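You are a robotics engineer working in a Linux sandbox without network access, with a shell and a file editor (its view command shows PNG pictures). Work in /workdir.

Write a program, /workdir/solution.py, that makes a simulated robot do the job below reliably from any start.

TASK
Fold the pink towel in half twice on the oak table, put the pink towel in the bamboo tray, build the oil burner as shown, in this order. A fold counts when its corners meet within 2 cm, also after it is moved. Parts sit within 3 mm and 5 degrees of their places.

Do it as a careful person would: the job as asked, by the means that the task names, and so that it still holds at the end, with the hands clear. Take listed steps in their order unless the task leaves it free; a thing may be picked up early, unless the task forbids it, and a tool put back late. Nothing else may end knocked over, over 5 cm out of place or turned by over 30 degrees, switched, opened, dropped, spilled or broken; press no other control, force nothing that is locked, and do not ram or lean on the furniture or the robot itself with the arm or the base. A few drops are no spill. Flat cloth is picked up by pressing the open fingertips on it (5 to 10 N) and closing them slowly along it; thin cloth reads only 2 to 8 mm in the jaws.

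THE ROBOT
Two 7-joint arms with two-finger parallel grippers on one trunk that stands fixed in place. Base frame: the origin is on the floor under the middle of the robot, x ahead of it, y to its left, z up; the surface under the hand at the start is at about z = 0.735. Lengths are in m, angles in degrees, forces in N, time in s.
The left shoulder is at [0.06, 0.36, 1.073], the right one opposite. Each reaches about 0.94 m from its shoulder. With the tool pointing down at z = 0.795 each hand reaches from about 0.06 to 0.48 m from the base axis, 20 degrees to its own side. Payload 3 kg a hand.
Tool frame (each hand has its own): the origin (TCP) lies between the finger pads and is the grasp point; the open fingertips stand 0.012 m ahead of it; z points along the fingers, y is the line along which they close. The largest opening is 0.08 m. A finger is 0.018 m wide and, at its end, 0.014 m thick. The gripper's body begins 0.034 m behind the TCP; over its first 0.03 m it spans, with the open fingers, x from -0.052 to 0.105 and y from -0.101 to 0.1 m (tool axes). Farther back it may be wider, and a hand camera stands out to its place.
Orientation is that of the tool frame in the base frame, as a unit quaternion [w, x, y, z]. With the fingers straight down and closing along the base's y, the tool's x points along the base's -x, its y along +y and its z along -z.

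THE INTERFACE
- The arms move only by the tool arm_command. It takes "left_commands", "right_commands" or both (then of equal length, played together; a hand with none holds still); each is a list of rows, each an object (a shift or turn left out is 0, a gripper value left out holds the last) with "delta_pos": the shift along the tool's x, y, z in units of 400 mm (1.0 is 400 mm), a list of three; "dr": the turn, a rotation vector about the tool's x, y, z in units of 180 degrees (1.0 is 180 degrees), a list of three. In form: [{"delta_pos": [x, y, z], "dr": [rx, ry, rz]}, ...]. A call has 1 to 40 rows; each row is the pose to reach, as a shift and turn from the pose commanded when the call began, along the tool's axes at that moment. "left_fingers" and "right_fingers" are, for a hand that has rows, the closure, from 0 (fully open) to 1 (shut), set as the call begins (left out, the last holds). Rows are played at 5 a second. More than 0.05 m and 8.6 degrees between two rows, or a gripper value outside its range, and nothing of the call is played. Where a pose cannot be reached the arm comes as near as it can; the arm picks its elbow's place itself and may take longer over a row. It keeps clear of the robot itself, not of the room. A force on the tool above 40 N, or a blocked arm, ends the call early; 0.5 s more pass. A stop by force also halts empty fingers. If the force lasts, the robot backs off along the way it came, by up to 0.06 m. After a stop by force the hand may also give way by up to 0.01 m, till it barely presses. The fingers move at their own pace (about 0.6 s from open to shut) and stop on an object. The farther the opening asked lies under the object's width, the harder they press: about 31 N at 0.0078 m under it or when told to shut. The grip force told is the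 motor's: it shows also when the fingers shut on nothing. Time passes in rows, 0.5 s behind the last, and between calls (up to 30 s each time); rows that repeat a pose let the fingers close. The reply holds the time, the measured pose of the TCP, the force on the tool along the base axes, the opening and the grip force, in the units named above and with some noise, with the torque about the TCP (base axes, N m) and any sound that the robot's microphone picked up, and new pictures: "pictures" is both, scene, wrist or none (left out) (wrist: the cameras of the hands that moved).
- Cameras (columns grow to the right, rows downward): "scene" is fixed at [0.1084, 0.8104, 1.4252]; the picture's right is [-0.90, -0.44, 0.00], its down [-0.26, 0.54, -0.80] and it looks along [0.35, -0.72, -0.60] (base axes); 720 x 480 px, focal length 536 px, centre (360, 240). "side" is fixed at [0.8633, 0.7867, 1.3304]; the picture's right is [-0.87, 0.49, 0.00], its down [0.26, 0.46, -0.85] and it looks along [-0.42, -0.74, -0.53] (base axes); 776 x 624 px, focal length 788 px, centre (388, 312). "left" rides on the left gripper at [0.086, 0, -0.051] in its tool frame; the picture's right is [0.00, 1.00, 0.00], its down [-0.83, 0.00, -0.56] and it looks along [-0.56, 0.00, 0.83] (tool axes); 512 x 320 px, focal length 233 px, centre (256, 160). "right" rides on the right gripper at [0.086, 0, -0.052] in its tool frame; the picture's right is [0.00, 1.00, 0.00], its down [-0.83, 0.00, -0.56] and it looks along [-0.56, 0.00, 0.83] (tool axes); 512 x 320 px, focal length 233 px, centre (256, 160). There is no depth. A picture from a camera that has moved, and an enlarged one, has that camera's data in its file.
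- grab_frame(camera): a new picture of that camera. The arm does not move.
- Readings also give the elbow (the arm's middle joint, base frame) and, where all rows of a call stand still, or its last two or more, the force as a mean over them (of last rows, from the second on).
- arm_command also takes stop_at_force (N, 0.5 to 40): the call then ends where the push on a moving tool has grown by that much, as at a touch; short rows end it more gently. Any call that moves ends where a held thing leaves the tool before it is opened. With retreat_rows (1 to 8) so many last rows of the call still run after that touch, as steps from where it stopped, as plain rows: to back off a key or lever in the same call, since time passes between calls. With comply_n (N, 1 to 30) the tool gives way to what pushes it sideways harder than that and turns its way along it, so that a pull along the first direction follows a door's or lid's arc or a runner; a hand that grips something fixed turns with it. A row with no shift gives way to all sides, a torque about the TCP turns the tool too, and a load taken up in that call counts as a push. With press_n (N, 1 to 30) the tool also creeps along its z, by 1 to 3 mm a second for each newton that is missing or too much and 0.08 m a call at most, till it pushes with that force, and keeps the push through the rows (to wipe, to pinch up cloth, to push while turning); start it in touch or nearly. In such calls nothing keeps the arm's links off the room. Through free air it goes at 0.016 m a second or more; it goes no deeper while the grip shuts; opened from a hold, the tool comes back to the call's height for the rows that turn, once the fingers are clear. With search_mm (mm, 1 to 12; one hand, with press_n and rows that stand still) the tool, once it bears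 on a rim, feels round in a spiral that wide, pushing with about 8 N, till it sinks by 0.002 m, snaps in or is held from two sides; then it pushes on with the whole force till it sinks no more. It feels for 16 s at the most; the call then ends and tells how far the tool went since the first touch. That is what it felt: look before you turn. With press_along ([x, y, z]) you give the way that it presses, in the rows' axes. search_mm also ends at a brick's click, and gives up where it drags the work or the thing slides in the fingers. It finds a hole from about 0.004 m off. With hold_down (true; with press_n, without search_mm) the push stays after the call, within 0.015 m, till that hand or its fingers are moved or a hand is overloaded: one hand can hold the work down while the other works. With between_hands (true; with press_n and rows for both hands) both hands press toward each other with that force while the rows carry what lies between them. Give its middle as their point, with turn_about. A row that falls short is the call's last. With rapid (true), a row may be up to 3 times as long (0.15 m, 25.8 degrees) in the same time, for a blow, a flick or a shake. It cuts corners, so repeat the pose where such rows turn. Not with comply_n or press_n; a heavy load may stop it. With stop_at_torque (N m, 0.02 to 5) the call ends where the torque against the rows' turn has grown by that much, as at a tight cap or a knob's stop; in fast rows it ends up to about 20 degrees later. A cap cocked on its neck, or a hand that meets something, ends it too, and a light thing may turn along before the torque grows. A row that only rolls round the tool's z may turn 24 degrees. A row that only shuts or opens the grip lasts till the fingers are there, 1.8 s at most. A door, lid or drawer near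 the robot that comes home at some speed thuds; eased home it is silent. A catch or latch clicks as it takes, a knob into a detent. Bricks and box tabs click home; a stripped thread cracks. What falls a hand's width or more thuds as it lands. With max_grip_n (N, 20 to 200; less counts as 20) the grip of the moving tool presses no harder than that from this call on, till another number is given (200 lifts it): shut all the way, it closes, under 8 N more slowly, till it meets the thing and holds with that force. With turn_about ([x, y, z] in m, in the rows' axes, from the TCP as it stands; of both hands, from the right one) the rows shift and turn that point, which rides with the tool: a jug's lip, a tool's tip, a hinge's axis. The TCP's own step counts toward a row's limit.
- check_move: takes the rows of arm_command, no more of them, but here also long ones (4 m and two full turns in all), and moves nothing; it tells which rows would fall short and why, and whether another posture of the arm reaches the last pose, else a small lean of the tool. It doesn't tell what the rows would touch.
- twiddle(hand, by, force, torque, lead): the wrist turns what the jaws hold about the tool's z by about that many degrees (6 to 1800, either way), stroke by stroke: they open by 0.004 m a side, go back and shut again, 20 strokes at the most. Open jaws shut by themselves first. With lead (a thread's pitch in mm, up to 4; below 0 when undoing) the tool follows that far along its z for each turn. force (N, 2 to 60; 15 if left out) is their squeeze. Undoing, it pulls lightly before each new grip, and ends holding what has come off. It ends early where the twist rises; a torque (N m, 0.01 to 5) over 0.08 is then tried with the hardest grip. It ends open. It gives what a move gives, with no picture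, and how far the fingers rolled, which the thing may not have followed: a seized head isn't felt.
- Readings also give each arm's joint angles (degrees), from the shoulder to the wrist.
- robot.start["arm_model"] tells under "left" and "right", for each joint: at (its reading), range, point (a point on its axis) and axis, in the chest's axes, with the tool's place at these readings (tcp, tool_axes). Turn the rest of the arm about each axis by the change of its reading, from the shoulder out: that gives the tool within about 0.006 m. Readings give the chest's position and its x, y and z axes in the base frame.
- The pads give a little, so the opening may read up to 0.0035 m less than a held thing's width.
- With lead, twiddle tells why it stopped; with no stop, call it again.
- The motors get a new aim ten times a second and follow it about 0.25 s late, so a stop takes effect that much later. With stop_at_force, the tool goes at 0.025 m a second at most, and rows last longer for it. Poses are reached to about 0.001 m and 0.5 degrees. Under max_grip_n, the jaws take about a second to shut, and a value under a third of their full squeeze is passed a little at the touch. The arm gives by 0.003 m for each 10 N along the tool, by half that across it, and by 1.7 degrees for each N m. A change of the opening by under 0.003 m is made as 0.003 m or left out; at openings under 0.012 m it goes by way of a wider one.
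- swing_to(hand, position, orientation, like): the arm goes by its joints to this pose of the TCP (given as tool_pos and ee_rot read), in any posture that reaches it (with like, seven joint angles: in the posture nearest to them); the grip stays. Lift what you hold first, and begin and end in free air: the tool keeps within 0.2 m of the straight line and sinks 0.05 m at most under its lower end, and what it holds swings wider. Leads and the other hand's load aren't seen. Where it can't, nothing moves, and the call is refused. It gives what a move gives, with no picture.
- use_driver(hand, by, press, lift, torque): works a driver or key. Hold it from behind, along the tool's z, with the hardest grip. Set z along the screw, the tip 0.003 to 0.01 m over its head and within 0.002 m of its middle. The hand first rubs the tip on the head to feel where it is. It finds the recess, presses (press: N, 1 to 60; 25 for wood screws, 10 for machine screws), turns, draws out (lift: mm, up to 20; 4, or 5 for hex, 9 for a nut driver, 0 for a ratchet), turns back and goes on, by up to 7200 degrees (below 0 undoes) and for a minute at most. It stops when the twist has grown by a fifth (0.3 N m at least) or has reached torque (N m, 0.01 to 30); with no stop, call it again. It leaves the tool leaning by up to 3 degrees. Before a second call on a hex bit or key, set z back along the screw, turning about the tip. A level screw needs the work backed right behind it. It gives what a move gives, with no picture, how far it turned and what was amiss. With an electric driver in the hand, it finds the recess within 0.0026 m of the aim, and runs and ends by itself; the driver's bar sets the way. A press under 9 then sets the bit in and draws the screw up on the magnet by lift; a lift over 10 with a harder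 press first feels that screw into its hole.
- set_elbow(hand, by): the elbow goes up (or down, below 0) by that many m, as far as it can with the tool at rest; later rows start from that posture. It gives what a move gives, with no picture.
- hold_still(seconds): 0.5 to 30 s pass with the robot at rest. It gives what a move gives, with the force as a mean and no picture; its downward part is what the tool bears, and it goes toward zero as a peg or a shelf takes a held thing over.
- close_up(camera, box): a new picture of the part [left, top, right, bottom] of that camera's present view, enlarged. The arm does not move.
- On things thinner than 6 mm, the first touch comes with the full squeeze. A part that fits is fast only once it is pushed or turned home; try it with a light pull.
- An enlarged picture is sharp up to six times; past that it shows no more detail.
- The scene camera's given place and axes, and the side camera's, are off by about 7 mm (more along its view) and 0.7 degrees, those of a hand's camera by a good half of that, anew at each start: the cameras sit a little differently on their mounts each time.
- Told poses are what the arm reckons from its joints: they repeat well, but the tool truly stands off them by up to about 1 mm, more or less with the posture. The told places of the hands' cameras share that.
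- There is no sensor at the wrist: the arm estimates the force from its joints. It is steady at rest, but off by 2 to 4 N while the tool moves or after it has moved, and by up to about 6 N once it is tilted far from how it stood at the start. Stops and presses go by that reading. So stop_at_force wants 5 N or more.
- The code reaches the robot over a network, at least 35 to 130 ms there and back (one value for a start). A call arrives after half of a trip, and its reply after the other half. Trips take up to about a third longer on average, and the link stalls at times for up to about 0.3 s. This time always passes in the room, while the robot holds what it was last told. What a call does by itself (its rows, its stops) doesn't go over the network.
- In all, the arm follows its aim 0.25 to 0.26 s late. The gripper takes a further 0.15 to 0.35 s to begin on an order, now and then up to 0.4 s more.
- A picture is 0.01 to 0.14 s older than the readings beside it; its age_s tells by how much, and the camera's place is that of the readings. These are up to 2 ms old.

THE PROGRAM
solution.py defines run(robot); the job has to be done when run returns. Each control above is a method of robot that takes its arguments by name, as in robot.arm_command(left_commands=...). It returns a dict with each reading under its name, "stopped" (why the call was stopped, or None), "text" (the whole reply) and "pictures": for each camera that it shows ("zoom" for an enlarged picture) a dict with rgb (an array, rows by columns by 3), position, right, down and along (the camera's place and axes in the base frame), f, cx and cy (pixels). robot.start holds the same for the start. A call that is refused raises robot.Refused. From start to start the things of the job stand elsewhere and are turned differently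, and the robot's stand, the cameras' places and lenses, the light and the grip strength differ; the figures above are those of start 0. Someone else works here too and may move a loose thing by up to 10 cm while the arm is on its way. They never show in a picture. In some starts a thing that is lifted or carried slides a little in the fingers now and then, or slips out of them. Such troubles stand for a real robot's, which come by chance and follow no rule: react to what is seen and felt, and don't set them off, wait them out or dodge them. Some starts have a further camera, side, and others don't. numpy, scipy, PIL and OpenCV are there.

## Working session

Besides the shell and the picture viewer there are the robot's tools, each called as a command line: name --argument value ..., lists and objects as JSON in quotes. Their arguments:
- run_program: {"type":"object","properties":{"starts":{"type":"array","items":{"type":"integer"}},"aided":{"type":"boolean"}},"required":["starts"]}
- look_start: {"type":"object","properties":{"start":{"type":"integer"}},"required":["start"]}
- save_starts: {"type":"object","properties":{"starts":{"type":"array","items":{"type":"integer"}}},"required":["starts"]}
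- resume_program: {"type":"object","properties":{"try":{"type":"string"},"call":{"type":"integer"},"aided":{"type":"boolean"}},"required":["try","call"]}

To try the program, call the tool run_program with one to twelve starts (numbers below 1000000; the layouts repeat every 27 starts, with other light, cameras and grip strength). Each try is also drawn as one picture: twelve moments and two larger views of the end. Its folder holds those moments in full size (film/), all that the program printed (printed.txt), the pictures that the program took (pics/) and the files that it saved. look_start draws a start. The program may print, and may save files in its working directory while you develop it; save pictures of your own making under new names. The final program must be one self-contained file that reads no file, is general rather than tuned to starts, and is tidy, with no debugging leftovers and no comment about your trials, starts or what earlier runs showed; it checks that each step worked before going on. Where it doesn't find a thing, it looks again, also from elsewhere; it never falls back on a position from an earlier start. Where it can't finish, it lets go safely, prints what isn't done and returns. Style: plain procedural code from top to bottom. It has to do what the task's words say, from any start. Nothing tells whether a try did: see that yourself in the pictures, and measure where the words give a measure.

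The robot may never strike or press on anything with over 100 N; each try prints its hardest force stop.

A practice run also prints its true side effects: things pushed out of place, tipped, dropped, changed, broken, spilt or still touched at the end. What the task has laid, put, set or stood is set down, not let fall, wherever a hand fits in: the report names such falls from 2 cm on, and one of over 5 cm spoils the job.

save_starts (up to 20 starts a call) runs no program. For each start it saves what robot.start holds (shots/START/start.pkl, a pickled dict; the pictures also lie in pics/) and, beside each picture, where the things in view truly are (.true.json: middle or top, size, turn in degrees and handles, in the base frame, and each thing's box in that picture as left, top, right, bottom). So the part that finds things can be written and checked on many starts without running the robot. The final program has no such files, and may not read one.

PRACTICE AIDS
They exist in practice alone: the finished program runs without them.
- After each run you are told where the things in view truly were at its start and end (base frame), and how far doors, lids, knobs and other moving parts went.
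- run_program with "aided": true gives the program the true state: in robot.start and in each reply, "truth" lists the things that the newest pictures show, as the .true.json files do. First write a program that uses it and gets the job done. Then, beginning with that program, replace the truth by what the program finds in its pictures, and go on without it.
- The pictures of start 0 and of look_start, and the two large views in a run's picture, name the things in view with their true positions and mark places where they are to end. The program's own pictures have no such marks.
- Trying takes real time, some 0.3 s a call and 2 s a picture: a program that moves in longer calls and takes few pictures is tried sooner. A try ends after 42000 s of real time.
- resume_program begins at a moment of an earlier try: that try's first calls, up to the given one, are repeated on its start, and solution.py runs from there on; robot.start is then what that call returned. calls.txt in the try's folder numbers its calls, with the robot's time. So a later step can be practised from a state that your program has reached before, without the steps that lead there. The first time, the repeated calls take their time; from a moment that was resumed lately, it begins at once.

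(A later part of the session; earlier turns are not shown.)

View /workdir/tmp/a.png

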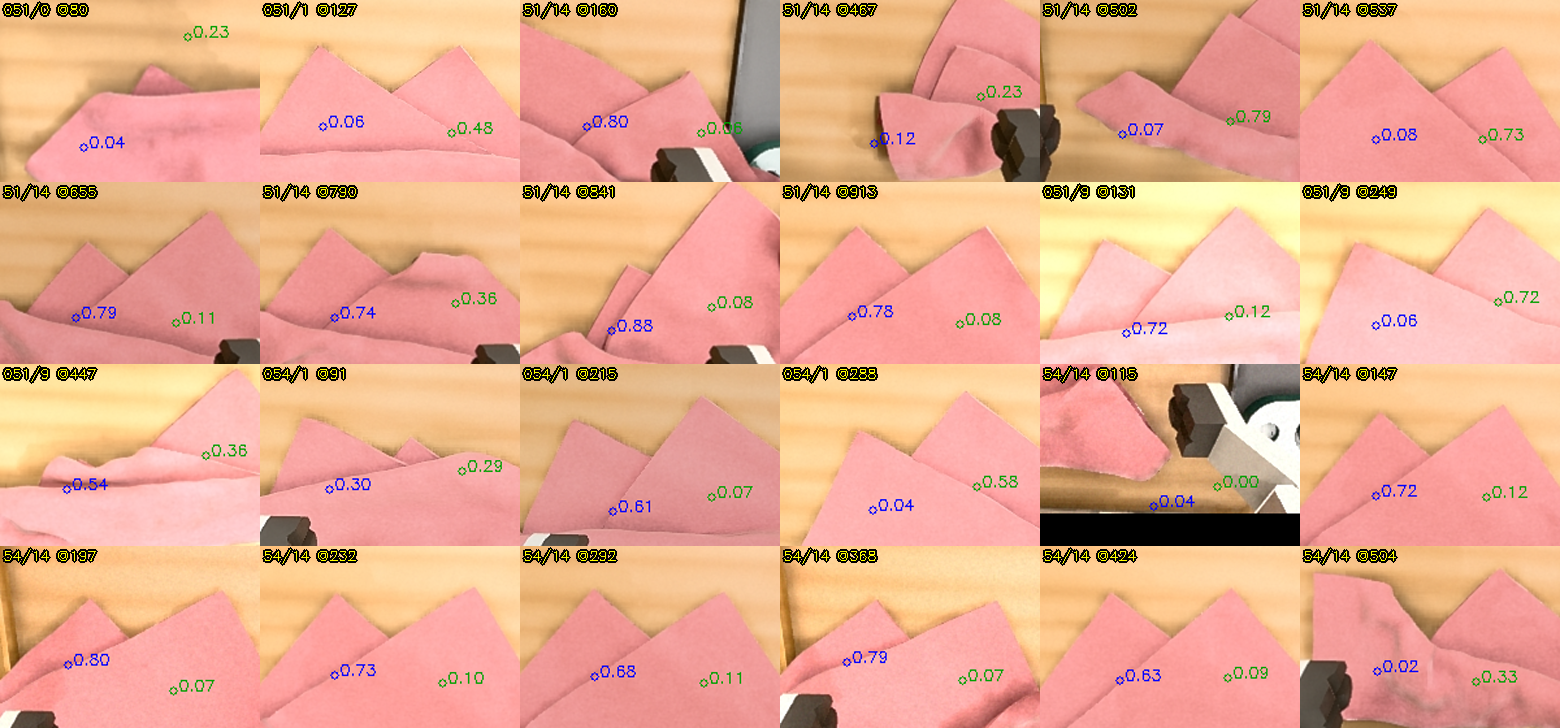

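```bash
cd /workdir && wc -l src/*.py && cat src/a_head.py src/b_motion.py
```

```text
   38 src/a_head.py
  294 src/b_motion.py
  149 src/c_see.py
  202 src/d_fit.py
  128 src/e_survey.py
  213 src/f_parts.py
  412 src/g_towel.py
   15 src/h_main.py
 1451 total
"""Fold a towel twice, lay it in the bamboo tray, then build the oil burner."""
import cv2
import numpy as np
from scipy import ndimage, optimize, spatial
from scipy.spatial.transform import Rotation

HANDS = ('left', 'right')
SIDE = {'left': 1, 'right': -1}
OTHER = {'left': 'right', 'right': 'left'}
TABLE = 0.735
UP = np.array([0.0, 0.0, 1.0])
ORIGIN = np.zeros(3)
CAMERA = np.array([0.086, 0.0, -0.0515])
CELL = 0.002
TEAL = (-1.3, 2, 0)

# The towel's sides, and how far from its corners it is pinched.
LONG, SHORT, INSET = 0.394, 0.292, 0.02

# Radius and height of each part, the radius where it is gripped, how far under its top the grasp point lies,
# and the mix of red, green and blue in which it is brighter than its surroundings.
PARTS = {
    'tealight': dict(radius=0.019, height=0.016, held=0.019, depth=-0.002, colour=(0, 0, 1)),
    'chimney': dict(radius=0.029, height=0.068, held=0.029, depth=0.010, colour=TEAL),
    'dish': dict(radius=0.029, height=0.021, held=0.029, depth=0.002, colour=(0, 0, 1)),
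    'bottle': dict(radius=0.0125, height=0.061, held=0.010, depth=0.004),
}

ORDER = ('tealight', 'chimney', 'dish', 'bottle', 'bottle')

state = {}
world = {}


class Trouble(Exception):
    """A step that cannot be finished."""


# ---------------------------------------------------------------- geometry

def unit(v):
    v = np.asarray(v, float)
    return v / np.linalg.norm(v)


def at(p, z):
    return np.array([p[0], p[1], z], float)


def heading(degrees):
    return np.array([np.cos(np.radians(degrees)), np.sin(np.radians(degrees)), 0.0])


def bearing(v):
    return np.degrees(np.arctan2(v[1], v[0]))


def apart(a, b):
    return float(np.hypot(a[0] - b[0], a[1] - b[1]))


def down(yaw=0.0, pitch=0.0):
    """Fingers down. At yaw 0 the camera is on the robot's side; at pitch 34 it looks straight down."""
    return Rotation.from_euler('ZY', [yaw, 180 + pitch], degrees=True).as_matrix()


def leaned(R, toward, degrees):
    """The orientation R with the top of the hand leaned toward a level direction."""
    return Rotation.from_rotvec(np.cross(UP, unit(at(toward, 0))) * np.radians(degrees)).as_matrix() @ R


def yaw_of(hand, R):
    """The hand's yaw, counted within the range of its wrist."""
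    middle = -60 * SIDE[hand]
    return middle + (bearing(R[:, 1]) - 90 - middle + 180) % 360 - 180


def ring(centre, radius, count=16):
    angles = np.linspace(0, 2 * np.pi, count, endpoint=False)
    return np.asarray(centre, float) + radius * np.stack([np.cos(angles), np.sin(angles), 0 * angles], 1)


def outline(corners, count=20):
    return np.concatenate([np.linspace(a, b, count, endpoint=False)
                           for a, b in zip(corners, np.roll(corners, -1, 0))])


def rectangle(centre, yaw, length, width):
    u, v = heading(yaw) * length / 2, heading(yaw + 90) * width / 2
    return np.asarray(centre, float) + np.array([u + v, -u + v, -u - v, u - v])


def inside(points, centre, yaw, length, width):
    """How far points lie inside a rectangle; below 0 outside it."""
    offset = np.asarray(points)[..., :2] - centre[:2]
    return np.minimum(length / 2 - np.abs(offset @ heading(yaw)[:2]), width / 2 - np.abs(offset @ heading(yaw + 90)[:2]))


# ---------------------------------------------------------------- moving

def call(name, **arguments):
    reply = getattr(state['robot'], name)(**arguments)
    if 'left_tool_pos' in reply:
        state['now'] = reply
    return reply


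def pose(hand):
    w, x, y, z = state['now'][hand + '_ee_rot']
    return np.array(state['now'][hand + '_tool_pos']), Rotation.from_quat([x, y, z, w]).as_matrix()


def gap(hand):
    return state['now'][hand + '_finger_gap']


def arrived(hand, p, R):
    p0, R0 = pose(hand)
    return np.linalg.norm(p - p0) < 0.004 and Rotation.from_matrix(R0.T @ R).magnitude() < np.radians(2)


def play(paths, openings=None, **options):
    """Play a list of poses for each hand. True if nothing stopped them and the last one was reached."""
    count = len(next(iter(paths.values())))
    for first in range(0, count, 40):
        arguments = dict(options)
        for hand, path in paths.items():
            p0, R0 = pose(hand)
            arguments[hand + '_commands'] = [
                {'delta_pos': (R0.T @ (p - p0) / 0.4).tolist(),
                 'dr': (Rotation.from_matrix(R0.T @ R).as_rotvec() / np.pi).tolist()}
                for p, R in path[first:first + 40]]
            if openings and hand in openings:
                arguments[hand + '_fingers'] = float(np.clip(1 - openings[hand] / 0.08, 0, 1))
        reply = call('arm_command', **arguments)
        log_reply(reply, options)  # DEV
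        ends = {hand: path[:first + 40][-1] for hand, path in paths.items()}
        if reply['stopped'] or ('press_n' not in options and not all(arrived(hand, *ends[hand]) for hand in ends)):
            return False
    return True


def between(hand, a, b, share):
    """The pose part way from a to b; the wrist turns the way that its range allows."""
    yaws = [yaw_of(hand, R) for R in (a[1], b[1])]
    tilts = [Rotation.from_matrix(down(yaw).T @ R).as_rotvec() for yaw, R in zip(yaws, (a[1], b[1]))]
    tilt = Rotation.from_rotvec(tilts[0] + (tilts[1] - tilts[0]) * share).as_matrix()
    return a[0] + (b[0] - a[0]) * share, down(yaws[0] + (yaws[1] - yaws[0]) * share) @ tilt


def move(*stops, step=0.045, rest=0, openings=None, **options):
    """Go along straight lines through stops, each a dict of hand: (position, orientation)."""
    last = {hand: pose(hand) for hand in stops[0]}
    paths = {hand: [] for hand in last}
    for stop in stops:
        count = 1
        for hand, (p, R) in stop.items():
            half = between(hand, last[hand], (p, R), 0.5)[1]
            turn = sum(np.degrees(Rotation.from_matrix(half.T @ end).magnitude()) for end in (last[hand][1], R))
            count = max(count, int(np.ceil(max(np.linalg.norm(p - last[hand][0]) / step, turn / 7.8))))
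        for hand in stop:
            paths[hand] += [between(hand, last[hand], stop[hand], (k + 1) / count) for k in range(count)]
        last = stop
    return play({hand: path + path[-1:] * rest for hand, path in paths.items()}, openings, **options)


def stay(hands, rows=1, openings=None, **options):
    return play({hand: [pose(hand)] * rows for hand in hands}, openings, **options)


def shoulder(hand):
    return np.array([0.06, 0.36 * SIDE[hand], 1.073])


def arm_shape(hand, p, R):
    """With the elbow up: the distance from the shoulder to the wrist, and how far the wrist is bent (degrees)."""
    flange = p - 0.207 * R[:, 2] - shoulder(hand)
    out = unit(at(flange, 0))
    wrist = flange - 0.088 * unit(out - (out @ R[:, 2]) * R[:, 2])
    span = np.linalg.norm(wrist)
    dip = np.arccos(min(1, (span ** 2 + 0.0476) / (0.7856 * span))) - np.arcsin(wrist[2] / span)
    return span, 78 - np.degrees(dip + np.arcsin(out @ R[:, 2]))


def strain(hand, p, R):
    """How far a pose lies outside the arm's easy range (m); 0 within it."""
    span, bend = arm_shape(hand, p, R)
    turn = SIDE[hand] * (yaw_of(hand, R) - bearing(p - shoulder(hand)))
    return max(0, 0.245 - span, span - 0.70, (-12 - bend) / 1000, (turn - 105) / 1000, (-195 - turn) / 1000)


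def parking(hand):
    return np.array([0.52, 0.46 * SIDE[hand], 1.1]), down(-60 * SIDE[hand])


def crossing_room(hand, goal, z, points, load):
    """The least room that the hand and the part in it have on the way to a goal at the height z.

    Turning the hand far with a nearly straight wrist winds the forearm up, and counts as a lack of room."""
    ends = [(at(p, max(p[2], z)), R) for p, R in (pose(hand), goal)]
    turn = abs(yaw_of(hand, goal[1]) - yaw_of(hand, ends[0][1]))
    room = 1.0
    for share in np.linspace(0, 1, 21)[1:-1]:
        p, R = between(hand, *ends, share)
        room = min(room, clearance(p, R, gap(hand), points), 0.015 + (arm_shape(hand, p, R)[1] - min(35, turn / 2)) / 4000)
        if load:
            shape = PARTS[load['kind']]
            high = points[(points[:, 2] > p[2] - shape['height'] - 0.012) & (points[:, 2] < p[2])]
            room = min(room, np.linalg.norm((high - p)[:, :2], axis=1).min(initial=1) - shape['radius'])
    return room


def cross_over(goals, height, openings=None, rest=0, load=None):
    """Rise to this height, or higher if something is in the way, cross over and come down to the goals."""
    if 'bamboo' in world:
        points = obstacles(load)
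        height = max(np.arange(height, 1.1, 0.015), default=height,
                     key=lambda z: min(0.015, *(crossing_room(hand, goals[hand], z, points, load) for hand in goals)))
    up, over = {}, {}
    for hand, (p, R) in goals.items():
        p0, R0 = pose(hand)
        up[hand] = at(p0, max(p0[2], height)), R0
        over[hand] = at(p, max(p[2], height)), R
    stops = [stop for stop, before in ((up, {h: pose(h) for h in goals}), (over, up), (goals, over))
             if stop is over or any(np.linalg.norm(stop[h][0] - before[h][0]) > 0.001 for h in goals)]
    return move(*stops, step=0.03 if load else 0.045, openings=openings, rest=rest)


def unwind(hand):
    """Take an arm up into free air and swing it back into its usual posture."""
    for _ in range(15):
        p, R = pose(hand)
        if p[2] > 0.93:
            break
        out = unit(at(p - shoulder(hand), 0))
        if state['now'][hand + '_joint angles'][5] < -20 and p[2] > 0.8:
            R = leaned(R, -out, 7)
        move({hand: (p + 0.025 * out * (arm_shape(hand, p, R)[0] < 0.25) + 0.04 * UP, R)})
    home = np.array([0.68, 0.28 * SIDE[hand], 1.11])
    cross_over({hand: (home, down())}, 1.05)
    note_joints('unwind', hand)  # DEV
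    try:
        call('swing_to', hand=hand, position=home.tolist(), orientation=[0, 0, 1, 0], like=state['robot'].start[hand + '_joint angles'])
    except state['robot'].Refused:
        pass
    note_joints('  to', hand)  # DEV


def travel(goals, height=0.92, openings=None, rest=0, load=None):
    """Cross over to the goals. Empty hands that fall short are unwound and try once more."""
    if cross_over(goals, height, openings, rest, load):
        return True
    if load or state['now']['stopped']:
        return False
    for hand in goals:
        unwind(hand)
    return cross_over(goals, height, openings, rest)


def rise(hands, by):
    return move({hand: (pose(hand)[0] + UP * by, pose(hand)[1]) for hand in hands}, step=0.025)


def wound_up(hand):
    joints = state['now'][hand + '_joint angles']
    return abs(joints[2]) > 45 or abs(joints[4]) > 80


def park(*hands):
    away = [hand for hand in hands if np.linalg.norm(pose(hand)[0] - parking(hand)[0]) > 0.02]
    for hand in away:
        if wound_up(hand):
            unwind(hand)
        travel({hand: parking(hand)}, 0.95)


# ---------------------------------------------------------------- keeping clear

def leaflet_points(margin=0.0):
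    """Points on the face of the leaflet, which leans back from its foot."""
    centre, yaw = world['leaflet']
    foot = centre + np.linspace(-0.21 - margin, 0.21 + margin, 30)[:, None] * heading(yaw + 90)
    return np.concatenate([foot + rise * (UP + 0.45 * heading(yaw)) for rise in np.arange(0, 0.28 + margin, 0.015)])


def obstacles(skip=None):
    """Points on everything that a hand must not touch."""
    front, middle = world['front'], world['middle']
    heights = np.arange(0.75, 1.25, 0.03)
    points = [[(front - 0.01, y, z) for y in middle + np.arange(0.59, 0.85, 0.03) for z in heights],
              [(x, middle + 0.59, z) for x in front - np.arange(0.01, 0.3, 0.03) for z in heights],
              outline(rectangle(*world['bamboo'], 0.28, 0.226), 30)]
    for z in heights[:12]:
        points += [ring((0.06, y, z), 0.09) for y in (0.36, -0.36)]
    points += [leaflet_points(), world.get('heap', np.empty((0, 3)))]
    if 'tray' in world:
        points.append(outline(rectangle(*world['tray'], 0.268, 0.218), 30))
    if 'base' in world:
        points.append(base_outline(*world['base']))
    for part in world.get('parts', []):
        if part is not skip:
            shape = PARTS[part['kind']]
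            points += [ring(part['foot'] + UP * shape['height'] * share, shape['radius']) for share in (0.4, 0.7, 1)]
    return np.concatenate(points)


def clearance(p, R, opening, points):
    """The least distance from the hand at this pose to the points and to the table."""
    inner = opening / 2
    boxes = np.array([
        [(-0.009, inner, -0.012), (0.009, inner + 0.014, 0.012)],
        [(-0.011, inner, -0.04), (0.011, inner + 0.026, -0.012)],
        [(-0.052, 0, -0.11), (0.035, 0.101, -0.034)],
        [(0.0, 0, -0.11), (0.11, 0.025, -0.034)],
        [(-0.08, 0, -0.3), (0.08, 0.08, -0.11)]])
    local = (points - p) @ R
    local = local[np.abs(local).max(1) < 0.33]
    local[:, 1] = np.abs(local[:, 1])
    outside = np.maximum(np.maximum(boxes[:, :1] - local, local - boxes[:, 1:]), 0)
    lowest = min(p[2] + R[2] @ (x, y, -0.034) for x, y in ((-0.052, 0.1), (-0.052, -0.1), (0.11, 0.025), (0.11, -0.025)))
    return min(np.linalg.norm(outside, axis=2).min(initial=1.0), lowest - TABLE)


def base_outline(centre, yaw, count=12):
    """Points round the top edge of the burner's base."""
    u, v = heading(yaw), heading(yaw + 90)
    angles = np.linspace(-np.pi / 2, np.pi / 2, count)[:, None]
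    half = np.concatenate([0.045 * u + 0.04 * (np.cos(angles) * u + np.sin(angles) * v),
                           np.linspace(0.04, -0.04, count // 2)[:, None] * u + 0.04 * v])
    return centre + np.concatenate([half, -half])
```

```bash
cd /workdir && cat src/g_towel.py
```

```text
# ---------------------------------------------------------------- handling the towel

def choose_place():
    """Choose where the towel's near hem lies while it is folded: beside the bamboo tray, as near as the arms allow."""
    middle = world['bamboo'][0][1] + 0.128 + LONG / 2
    asides = np.abs([middle + SIDE[hand] * (LONG / 2 - INSET) - shoulder(hand)[1] for hand in HANDS])
    ends = np.maximum(world['front'] + 0.025, 0.06 + np.sqrt(np.maximum(0, 0.335 ** 2 - asides ** 2)))
    left, right = np.maximum(ends, ends.max() - 0.045)
    world['place'] = np.array([(left + right) / 2, middle, TABLE]), bearing((LONG - 2 * INSET, right - left))


def fold_place(depth=0.0, aside=0.0, z=TABLE):
    """A point behind and to the left of the middle of that hem."""
    origin, yaw = world['place']
    return at(origin + depth * heading(yaw) + aside * heading(yaw + 90), z)


def see_towel(near, distance, name, z=TABLE + 0.003):
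    """The towel's whole outline, looking from farther off or from elsewhere where need be."""
    for _ in range(4):
        edge, whole = towel_outline(look_at('right', near, distance, name, opening=0.08), z)
        if whole:
            return edge
        near = fold_place(0.15) if edge is None else edge.mean(0)
        distance = min(distance + 0.06, 0.48)
    if edge is None:
        raise Trouble('the towel was not found')
    return edge


def across(direction, near_yaw):
    """The orientation, nearest to a yaw, in which the fingers close along a direction."""
    return down(near_yaw + (bearing(direction) - near_yaw) % 180 - 90)


def gripping(hands):
    return all(0.0015 < gap(hand) < 0.02 for hand in hands)


def marks_near(edge, p):
    return edge[np.linalg.norm((edge - p)[:, :2], axis=1) < 0.03]


def press_on(hand, p, R, opening, force, marks):
    """Press the open fingers down at p, shifted as a close look shows these marks of the outline to be.

    False, with the hand in the air, if the outline is no longer there or the wrist has wound itself up."""
    if not travel({hand: (at(p, 0.81), R)}, 0.86, {hand: opening}, rest=1):
        return False
    edge = towel_outline(snap(hand, 'hover'), marks[0, 2])[0]
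    if edge is None:
        return False
    tree, shift = spatial.cKDTree(edge), np.zeros(3)
    for _ in range(15):
        misses, nearest = tree.query(marks + shift)
        shift = (edge[nearest] - marks).mean(0)
    note_shift(hand, shift, misses)  # DEV
    if np.linalg.norm(shift) > 0.025 or np.median(misses) > 0.006:
        return False
    move({hand: (at(p + shift, 0.785), R)})
    move({hand: (p + shift + UP * 0.004, R)}, step=0.003, stop_at_force=8)
    stay([hand], 3, press_n=force)
    note_joints('', hand, 45)  # DEV
    if abs(state['now'][hand + '_joint angles'][4]) < 110:
        return True
    unwind(hand)
    return False


def pinch_edge(hand, p, out, R, marks, opening=0.04, lean=5, beyond=0.005):
    """Take flat cloth by its edge at p: the inner finger pins it while the outer one scoops the edge up against it."""
    if not press_on(hand, at(p - (opening / 2 - beyond) * out, 0.751), leaned(R, out, lean), opening, 6, marks):
        return False
    stroke = (opening - 0.012) / 3.2
    for k in (1, 2, 3):
        p, R = pose(hand)
        play({hand: [(p - out * stroke * share, R) for share in (0.25, 0.5)]}, {hand: opening - k * stroke}, press_n=6)
    stay([hand], 1, {hand: 0}, press_n=6, max_grip_n=200)
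    note_grip('edge', hand)  # DEV
    return gripping([hand])


def bite(hand, p, R, opening, marks):
    """Take a corner of cloth between fingers that stand on the table on both sides of it."""
    if not press_on(hand, at(p, 0.748), R, opening, 5, marks):
        return False
    for step in np.arange(opening - 0.015, 0.025, -0.015):
        stay([hand], 1, {hand: step}, press_n=5)
    stay([hand], 1, {hand: 0}, press_n=5, max_grip_n=200)
    note_grip('bite', hand)  # DEV
    return gripping([hand])


def release(hands, opening=0.05):
    if hands:
        stay(hands, 1, dict.fromkeys(hands, opening))
        rise(hands, 0.08)


def has_room(hand, p, R, points, openings=(0.05, 0.025, 0)):
    """Whether a hand can close at p without meeting anything but the towel."""
    return on_table(p) and strain(hand, at(p, 0.79), R) < 0.01 and all(clearance(p, R, opening, points) > 0.002 for opening in openings)


def plan_corner(hand, corner, flat, turn, points):
    """How a hand takes a corner: whether by an edge pinch, and the orientations for taking and for holding it."""
    tip, hem, side = corner
    hold = down(turn - 90 * SIDE[hand])
    for pinch in (flat, not flat):
        inward = hem if pinch else unit(hem + side)
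        take, p = across(np.cross(inward, UP), turn - 90 * SIDE[hand]), tip + INSET * inward + 0.012 * pinch * side
        if has_room(hand, at(p, 0.752), take, points) and has_room(hand, at(p, 0.764), hold, points, [0.01]):
            return corner, pinch, take, hold
    return None


def plan_hem(edge, spread):
    """A plan for each hand to take a corner of the likeliest hem that both have room for; none if there is no such hem."""
    points, quality = obstacles(), dict(outline_corners(edge))
    pairs = hem_pairs(edge)
    if spread:
        pairs = sorted(((score - 3 * (edge[i, 0] + edge[j, 0]) / 2, i, j) for score, i, j in pairs), reverse=True)
    for score, first, second in pairs:
        if score < pairs[0][0] - (1.0 if spread else 0.3):
            break
        (a, a_hem, a_side), (b, b_side, b_hem) = corner_at(edge, first), corner_at(edge, second)
        ends = sorted([((a, a_hem, a_side), quality[first]), ((b, b_hem, b_side), quality[second])], key=lambda end: -end[0][0][1])
        chord = unit(ends[0][0][0] - ends[1][0][0])
        plans = {hand: plan_corner(hand, corner, spread and sharp > 0.8 and abs(corner[1] @ chord) > 0.9, bearing(chord) - 90, points)
                 for hand, (corner, sharp) in zip(HANDS, ends)}
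        note_hem(score, a, b, plans, quality[first], quality[second])  # DEV
        if all(plans.values()) and apart(a, b) > 0.21:
            return plans
    return {}


def take_corner(hand, edge, plan):
    """Take a corner as planned, trying again if the fingers close on nothing."""
    (tip, hem, side), pinch, take, hold = plan
    marks, out = marks_near(edge, tip), -unit(side - (side @ hem) * hem)
    for depth in (0.018, 0.013, 0.028):
        if pinch:
            taken = pinch_edge(hand, tip + INSET * hem, out, take, marks)
        else:
            taken = bite(hand, tip + depth * unit(hem + side), take, 2 * depth + 0.018, marks)
        if taken:
            return pinch or move({hand: (pose(hand)[0] + UP * 0.012, hold)})
        if pose(hand)[0][2] > 0.8:
            break
        release([hand])
    return False


def take_one(edge, indices, hands):
    """Take the first of these corners of an outline that one of these hands has room for."""
    points = obstacles()
    for index in indices:
        tip, ahead, behind = corner = corner_at(edge, index)
        inward = unit(ahead + behind)
        for hand in hands[::1 if tip[1] > fold_place()[1] else -1]:
            R = across(np.cross(inward, UP), -60 * SIDE[hand])
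            if has_room(hand, at(tip + INSET * inward, 0.752), R, points):
                note_one(hand, tip, inward)  # DEV
                make_way(OTHER[hand])
                return take_corner(hand, edge, (corner, False, R, R))
    return False


def take_next(hand, near, toward):
    """While the other hand holds the towel, take the corner that trails farthest toward a point."""
    edge = towel_outline(look_at(hand, near, 0.3, 'tip', opening=0.08))[0]
    corners = [] if edge is None else outline_corners(edge)
    indices = [index for index, _ in corners if apart(edge[index], pose(OTHER[hand])[0]) > 0.185]
    return take_one(edge, sorted(indices, key=lambda index: apart(edge[index], toward))[:1], [hand])


def both_hands(depth, half, z, aside=0.0):
    """Both hands over the folding place with the towel between them, this far behind its near edge."""
    return {hand: (fold_place(depth, aside + SIDE[hand] * half, z), down(world['place'][1] - 90 * SIDE[hand])) for hand in HANDS}


def hang_towel(widest):
    """Lift the towel, draw it straight between the hands and shake it out. Returns half their distance; 0 after a slip."""
    half = min(apart(pose('left')[0], pose('right')[0]) / 2, widest) - 0.008
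    lifted = {hand: (at(pose(hand)[0], max(0.8, pose(hand)[0][2])), pose(hand)[1]) for hand in HANDS}
    if not (move(lifted, both_hands(0.1, half, 0.95), both_hands(0.1, half, 1.07), step=0.035) and gripping(HANDS)):
        return 0
    taut = not move(both_hands(0.1, widest, 1.07), step=0.002, stop_at_force=5)
    note_grip('taut', 'left')  # DEV
    half = apart(pose('left')[0], pose('right')[0]) / 2 - 0.003 * taut
    move(*(both_hands(depth, half, 1.07) for depth in (0.14, 0.1, 0.06, 0.1) * 2), step=0.048, rest=5)
    return half if gripping(HANDS) else 0


def trail_towel(hand, depth=0.1):
    """Let the towel hang from one hand and draw it sideways onto the table. Returns where its lowest corner trails."""
    other, landing = OTHER[hand], -0.03 - 0.1 * SIDE[hand]
    if gripping(HANDS):
        move(both_hands(0.1, 0.12, 1.1), step=0.035)
    stay([other], 1, {other: 0.08})
    park(other)
    p, R = pose(hand)
    top, hold = fold_place(depth, landing, 1.225), down(world['place'][1] - 90 * SIDE[hand])
    high = leaned(hold, shoulder(hand) - top, 25)
    if move({hand: (at(p, max(p[2], 0.82)), R)}, {hand: (at((p + top) / 2, max(p[2], 1.05)), hold)}, {hand: (top, high)}, step=0.03, rest=4):
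        way = ((0.06, 1.195, high), (0.11, 1.16, high), (0.35, 0.85, hold))
        move(*({hand: (fold_place(depth, landing + run * SIDE[hand], z), R)} for run, z, R in way), step=0.025)
    return fold_place(depth, landing)


def put_back():
    """Lay down on the table what the hands still hold."""
    holding = [hand for hand in HANDS if gripping([hand])]
    if holding and pose(holding[0])[0][2] > 0.86:
        holding = holding[:1]
        trail_towel(holding[0])
    if holding:
        move({hand: (at(pose(hand)[0], 0.775), pose(hand)[1]) for hand in holding}, step=0.02)
    release([hand for hand in HANDS if gap(hand) < 0.02])


def lay_half(half, aside, longer=0.0):
    """Drag the lower half of the hanging towel onto the table, so that its free hem trails flat toward the robot."""
    way = ((-0.045, 1.024), (-0.005, 1.005), (0.045, 0.965), (0.165, 0.92), (0.186, 0.875))
    return (move(*(both_hands(depth + 0.3 * longer, half, 1.09 + longer, aside) for depth in (0, -0.045)), step=0.03, rest=3)
            and move(*(both_hands(min(depth + 0.3 * longer, farthest()), half, z + longer, aside) for depth, z in way), step=0.02)
            and gripping(HANDS))


def farthest():
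    """How far back the leaflet lets the hands lay the towel."""
    return np.clip(((leaflet_points() - fold_place()) @ heading(world['place'][1])).min() - 0.095, 0.186, 0.275)


def find_hem(hand):
    """Work round the towel, one hand keeping its corner while the other takes the next, till they hold a long hem.

    Returns half the hands' distance, or 0 if that fails."""
    for turn in range(8):
        hand = hand if gripping([hand]) else OTHER[hand]
        if not gripping([hand]):
            break
        other, side = OTHER[hand], SIDE[hand]
        half = apart(pose(hand)[0], pose(other)[0]) / 2
        aside, longer = min(-0.06 * side, 0.19 - half), 0.1 * (half < 0.143)
        beside = gripping(HANDS) and lay_half(half, aside, longer)
        if beside:
            move(both_hands(farthest(), half, 0.82 + longer, aside), step=0.025)
            release([other])
            move({hand: both_hands(farthest(), 0.22, 0.82)[hand]}, step=0.025)
            near, toward = fold_place(0.06, 0.05 * side), fold_place(-0.1, 0.3 * side)
        elif gripping([hand]):
            near = trail_towel(hand, 0.1 - 0.03 * (turn % 2))
            toward = near - 0.2 * side * heading(90)
        if gripping([hand]) and take_next(other, near, toward):
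            hand, half = other, hang_towel(0.24)
            if beside and 0.16 < half < 0.195:
                return half
    return 0


def free_corners():
    """The two corners of the hem that lies on the table, as the hands' cameras see them; None unless it lies flat."""
    corners = [corner_near(towel_outline(snap(hand, 'half'))[0], fold_place(0.01, SIDE[hand] * LONG / 2), 0.05)
               for hand in HANDS]
    note_half(corners)  # DEV
    if any(corner is None for corner in corners) or abs(apart(corners[0][0], corners[1][0]) - LONG) > 0.012:
        return None
    return corners[0][0], corners[1][0]


def fold_over(half, left, right):
    """Bring the held hem down on the one that lies on the table, let go and stroke it home."""
    along = unit(left - right)
    back = np.cross(along, UP)

    def hem(short, z):
        return {hand: (at((left + right) / 2 + SIDE[hand] * half * along + short * back, z), across(back, -90 * SIDE[hand]))
                for hand in HANDS}

    if not (move(hem(0.13, 0.862), hem(0.08, 0.815), hem(0.03, 0.772), step=0.02) and gripping(HANDS)):
        return False
    move(hem(0.022, 0.77), hem(0.015, 0.768), step=0.008, openings=dict.fromkeys(HANDS, 0.032))
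    move(hem(-0.03, 0.772), step=0.012)
    move(hem(-0.03, 0.8), hem(0.03, 0.86))
    return True


def measures(edge, length, width):
    """Whether an outline is that of a neat rectangle of this size."""
    _, sides, fill = box_of(edge)
    note_box(sides, fill)  # DEV
    return -0.015 < sides[0] - length < 0.04 and -0.015 < sides[1] - width < 0.025 and fill > 0.86


def take_towel(layered):
    """Look at the towel and hang it up by a long hem; if its corners may lie on each other, begin with one hand.

    Returns half the hands' distance, or 0 after a mishap, and whether both hands hold the hem flat."""
    edge = see_towel(fold_place(0.125), 0.39, 'spread')
    spread = signed_area(edge) > 0.62 * LONG * SHORT
    plans = plan_hem(edge, spread) if spread or not layered else {}
    if plans:
        park('right')
        if all(take_corner(hand, edge, plans[hand]) for hand in HANDS):
            half = hang_towel(LONG / 2 - INSET)
            if half > 0.143 or pose('left')[0][2] < 0.86:
                return half, half > LONG / 2 - INSET - 0.008 and all(plan[1] for plan in plans.values())
    else:
        corners = [index for index, _ in sorted(outline_corners(edge), key=lambda corner: -corner[1])]
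        take_one(edge, corners + list(range(0, len(edge), 15)), HANDS)
    return find_hem(min(HANDS, key=gap)), False


def fold_once(layered):
    """Hang the towel up by a long hem; fold it if it hangs straight, else lay it out flat and take it anew."""
    for _ in range(10):
        half, straight = take_towel(layered)
        aside = 0 if straight else 0.015
        for _ in range(2 if straight else 1):
            laid = half and lay_half(half, aside)
            corners = laid and straight and free_corners()
            if corners or not laid:
                break
        if corners and fold_over(half, *corners):
            return
        if laid and not corners:
            move(both_hands(farthest(), half, 0.82, aside), step=0.025)
            layered = True
        put_back()
    raise Trouble('the towel could not be folded')


def fold_again(edge):
    """Take the strip by its left end, draw it clear of the bamboo tray and lay that end on the other one."""
    hand = 'right'
    corner, _, _, left = box_of(edge)[0]
    along = unit(left - corner)
    back, R = np.cross(along, UP), across(along, 0)

    def room(spot):
        within = inside(spot + np.linspace(-0.05, 0.021, 12)[:, None] * along, *world['tray'], 0.27, 0.22)
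        return min(0.014, max(-within.max(), within.min() - 0.005))

    spots = [edge[np.argmin(np.linalg.norm((edge - left - depth * back)[:, :2], axis=1))]
             for depth in (0.07, 0.065, 0.075, 0.06, 0.08, 0.055, 0.085, 0.05)]
    spot = max(spots, key=room)
    depth = (spot - corner) @ back
    note_spot(depth, room(spot))  # DEV

    def end(short, z):
        return {hand: (at(corner + depth * back + short * along, z), R)}

    if not (pinch_edge(hand, spot, along, R, marks_near(edge, spot), 0.044, 8, 0.007) and gap(hand) > 0.0055):
        release([hand])
        return False
    draw = max(0, world['bamboo'][0][1] + 0.158 - corner[1])
    p, corner = pose(hand)[0], corner + draw * along
    if not (move({hand: (at(p, 0.772), R)}, {hand: (at(p + draw * along, 0.775), R)}, step=0.01)
            and move(end(0.3, 0.86), end(0.19, 0.915), step=0.025, rest=1) and gripping([hand])):
        release([hand])
        return False
    seen = corner_near(towel_outline(snap(hand, 'top'), TABLE + 0.006)[0], corner, 0.03)
    note_top(seen, corner)  # DEV
    if seen:
        corner = seen[0]
    move(end(0.11, 0.85), end(0.045, 0.782), step=0.02)
    move(end(0.035, 0.78), end(0.015, 0.778), end(-0.03, 0.782), end(-0.04, 0.84), step=0.015, openings={hand: 0.04})
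    return True


def put_in_tray(edge, corner):
    """Bite the corner where all four layers end and draw the folded towel into the tray, turning it to fit.

    Returns where that corner was left."""
    hand, (centre, _) = 'right', world['bamboo']
    tip, ahead, behind = corner_near(edge, corner, 0.2)
    inward = unit(ahead + behind)
    p, R = at(tip + 0.031 * inward, 0.748), across(np.cross(inward, UP), bearing(inward))
    if bite(hand, p, R, 0.08, marks_near(edge, tip)):
        p = at(pose(hand)[0], 0.782)
        stops = [(p + 0.135 * (inward - heading(yaw)), down(yaw)) for yaw in np.linspace(bearing(inward), max(105, bearing(inward)), 5)]
        way = ((-0.01, 0.08, 110), (0.0, 0.035, 115), (0.015, -0.01, 125), (0.04, -0.045, 135), (0.075, -0.058, 145))
        stops += [(at(centre + (x, y, 0), 0.785), down(yaw)) for x, y, yaw in way if centre[1] + y < p[1] or yaw == 145]
        move(*({hand: stop} for stop in stops), step=0.012)
        tip = pose(hand)[0]
        move({hand: (at(tip, min(tip[2], 0.76)), pose(hand)[1])}, step=0.008)
    release([hand], 0.08)
    return tip


def fold_towel():
    """Fold the towel twice and put it in the tray, measuring it after each step; if it is untidy, start afresh."""
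    folds = 0
    for turn in range(20):
        if folds == 0:
            fold_once(turn > 0)
            folds = 1
        elif folds == 1:
            edge = see_towel(fold_place(0.07), 0.3, 'strip', TABLE + 0.006)
            folds = 1 + fold_again(edge) if measures(edge, LONG, SHORT / 2) else 0
            corner, near = fold_place(0, -LONG / 2), fold_place(0.05, -0.07)
        else:
            edge = see_towel(near, 0.28, 'packet', TABLE + 0.014)
            if not measures(edge, LONG / 2, SHORT / 2):
                folds = 0
            elif inside(edge, *world['bamboo'], 0.284, 0.23).min() > -0.004:
                return
            else:
                corner = put_in_tray(edge, corner)
                near = world['bamboo'][0] if apart(corner, edge.mean(0)) > 0.2 else edge.mean(0)
    raise Trouble('the towel does not lie folded in the tray')
```

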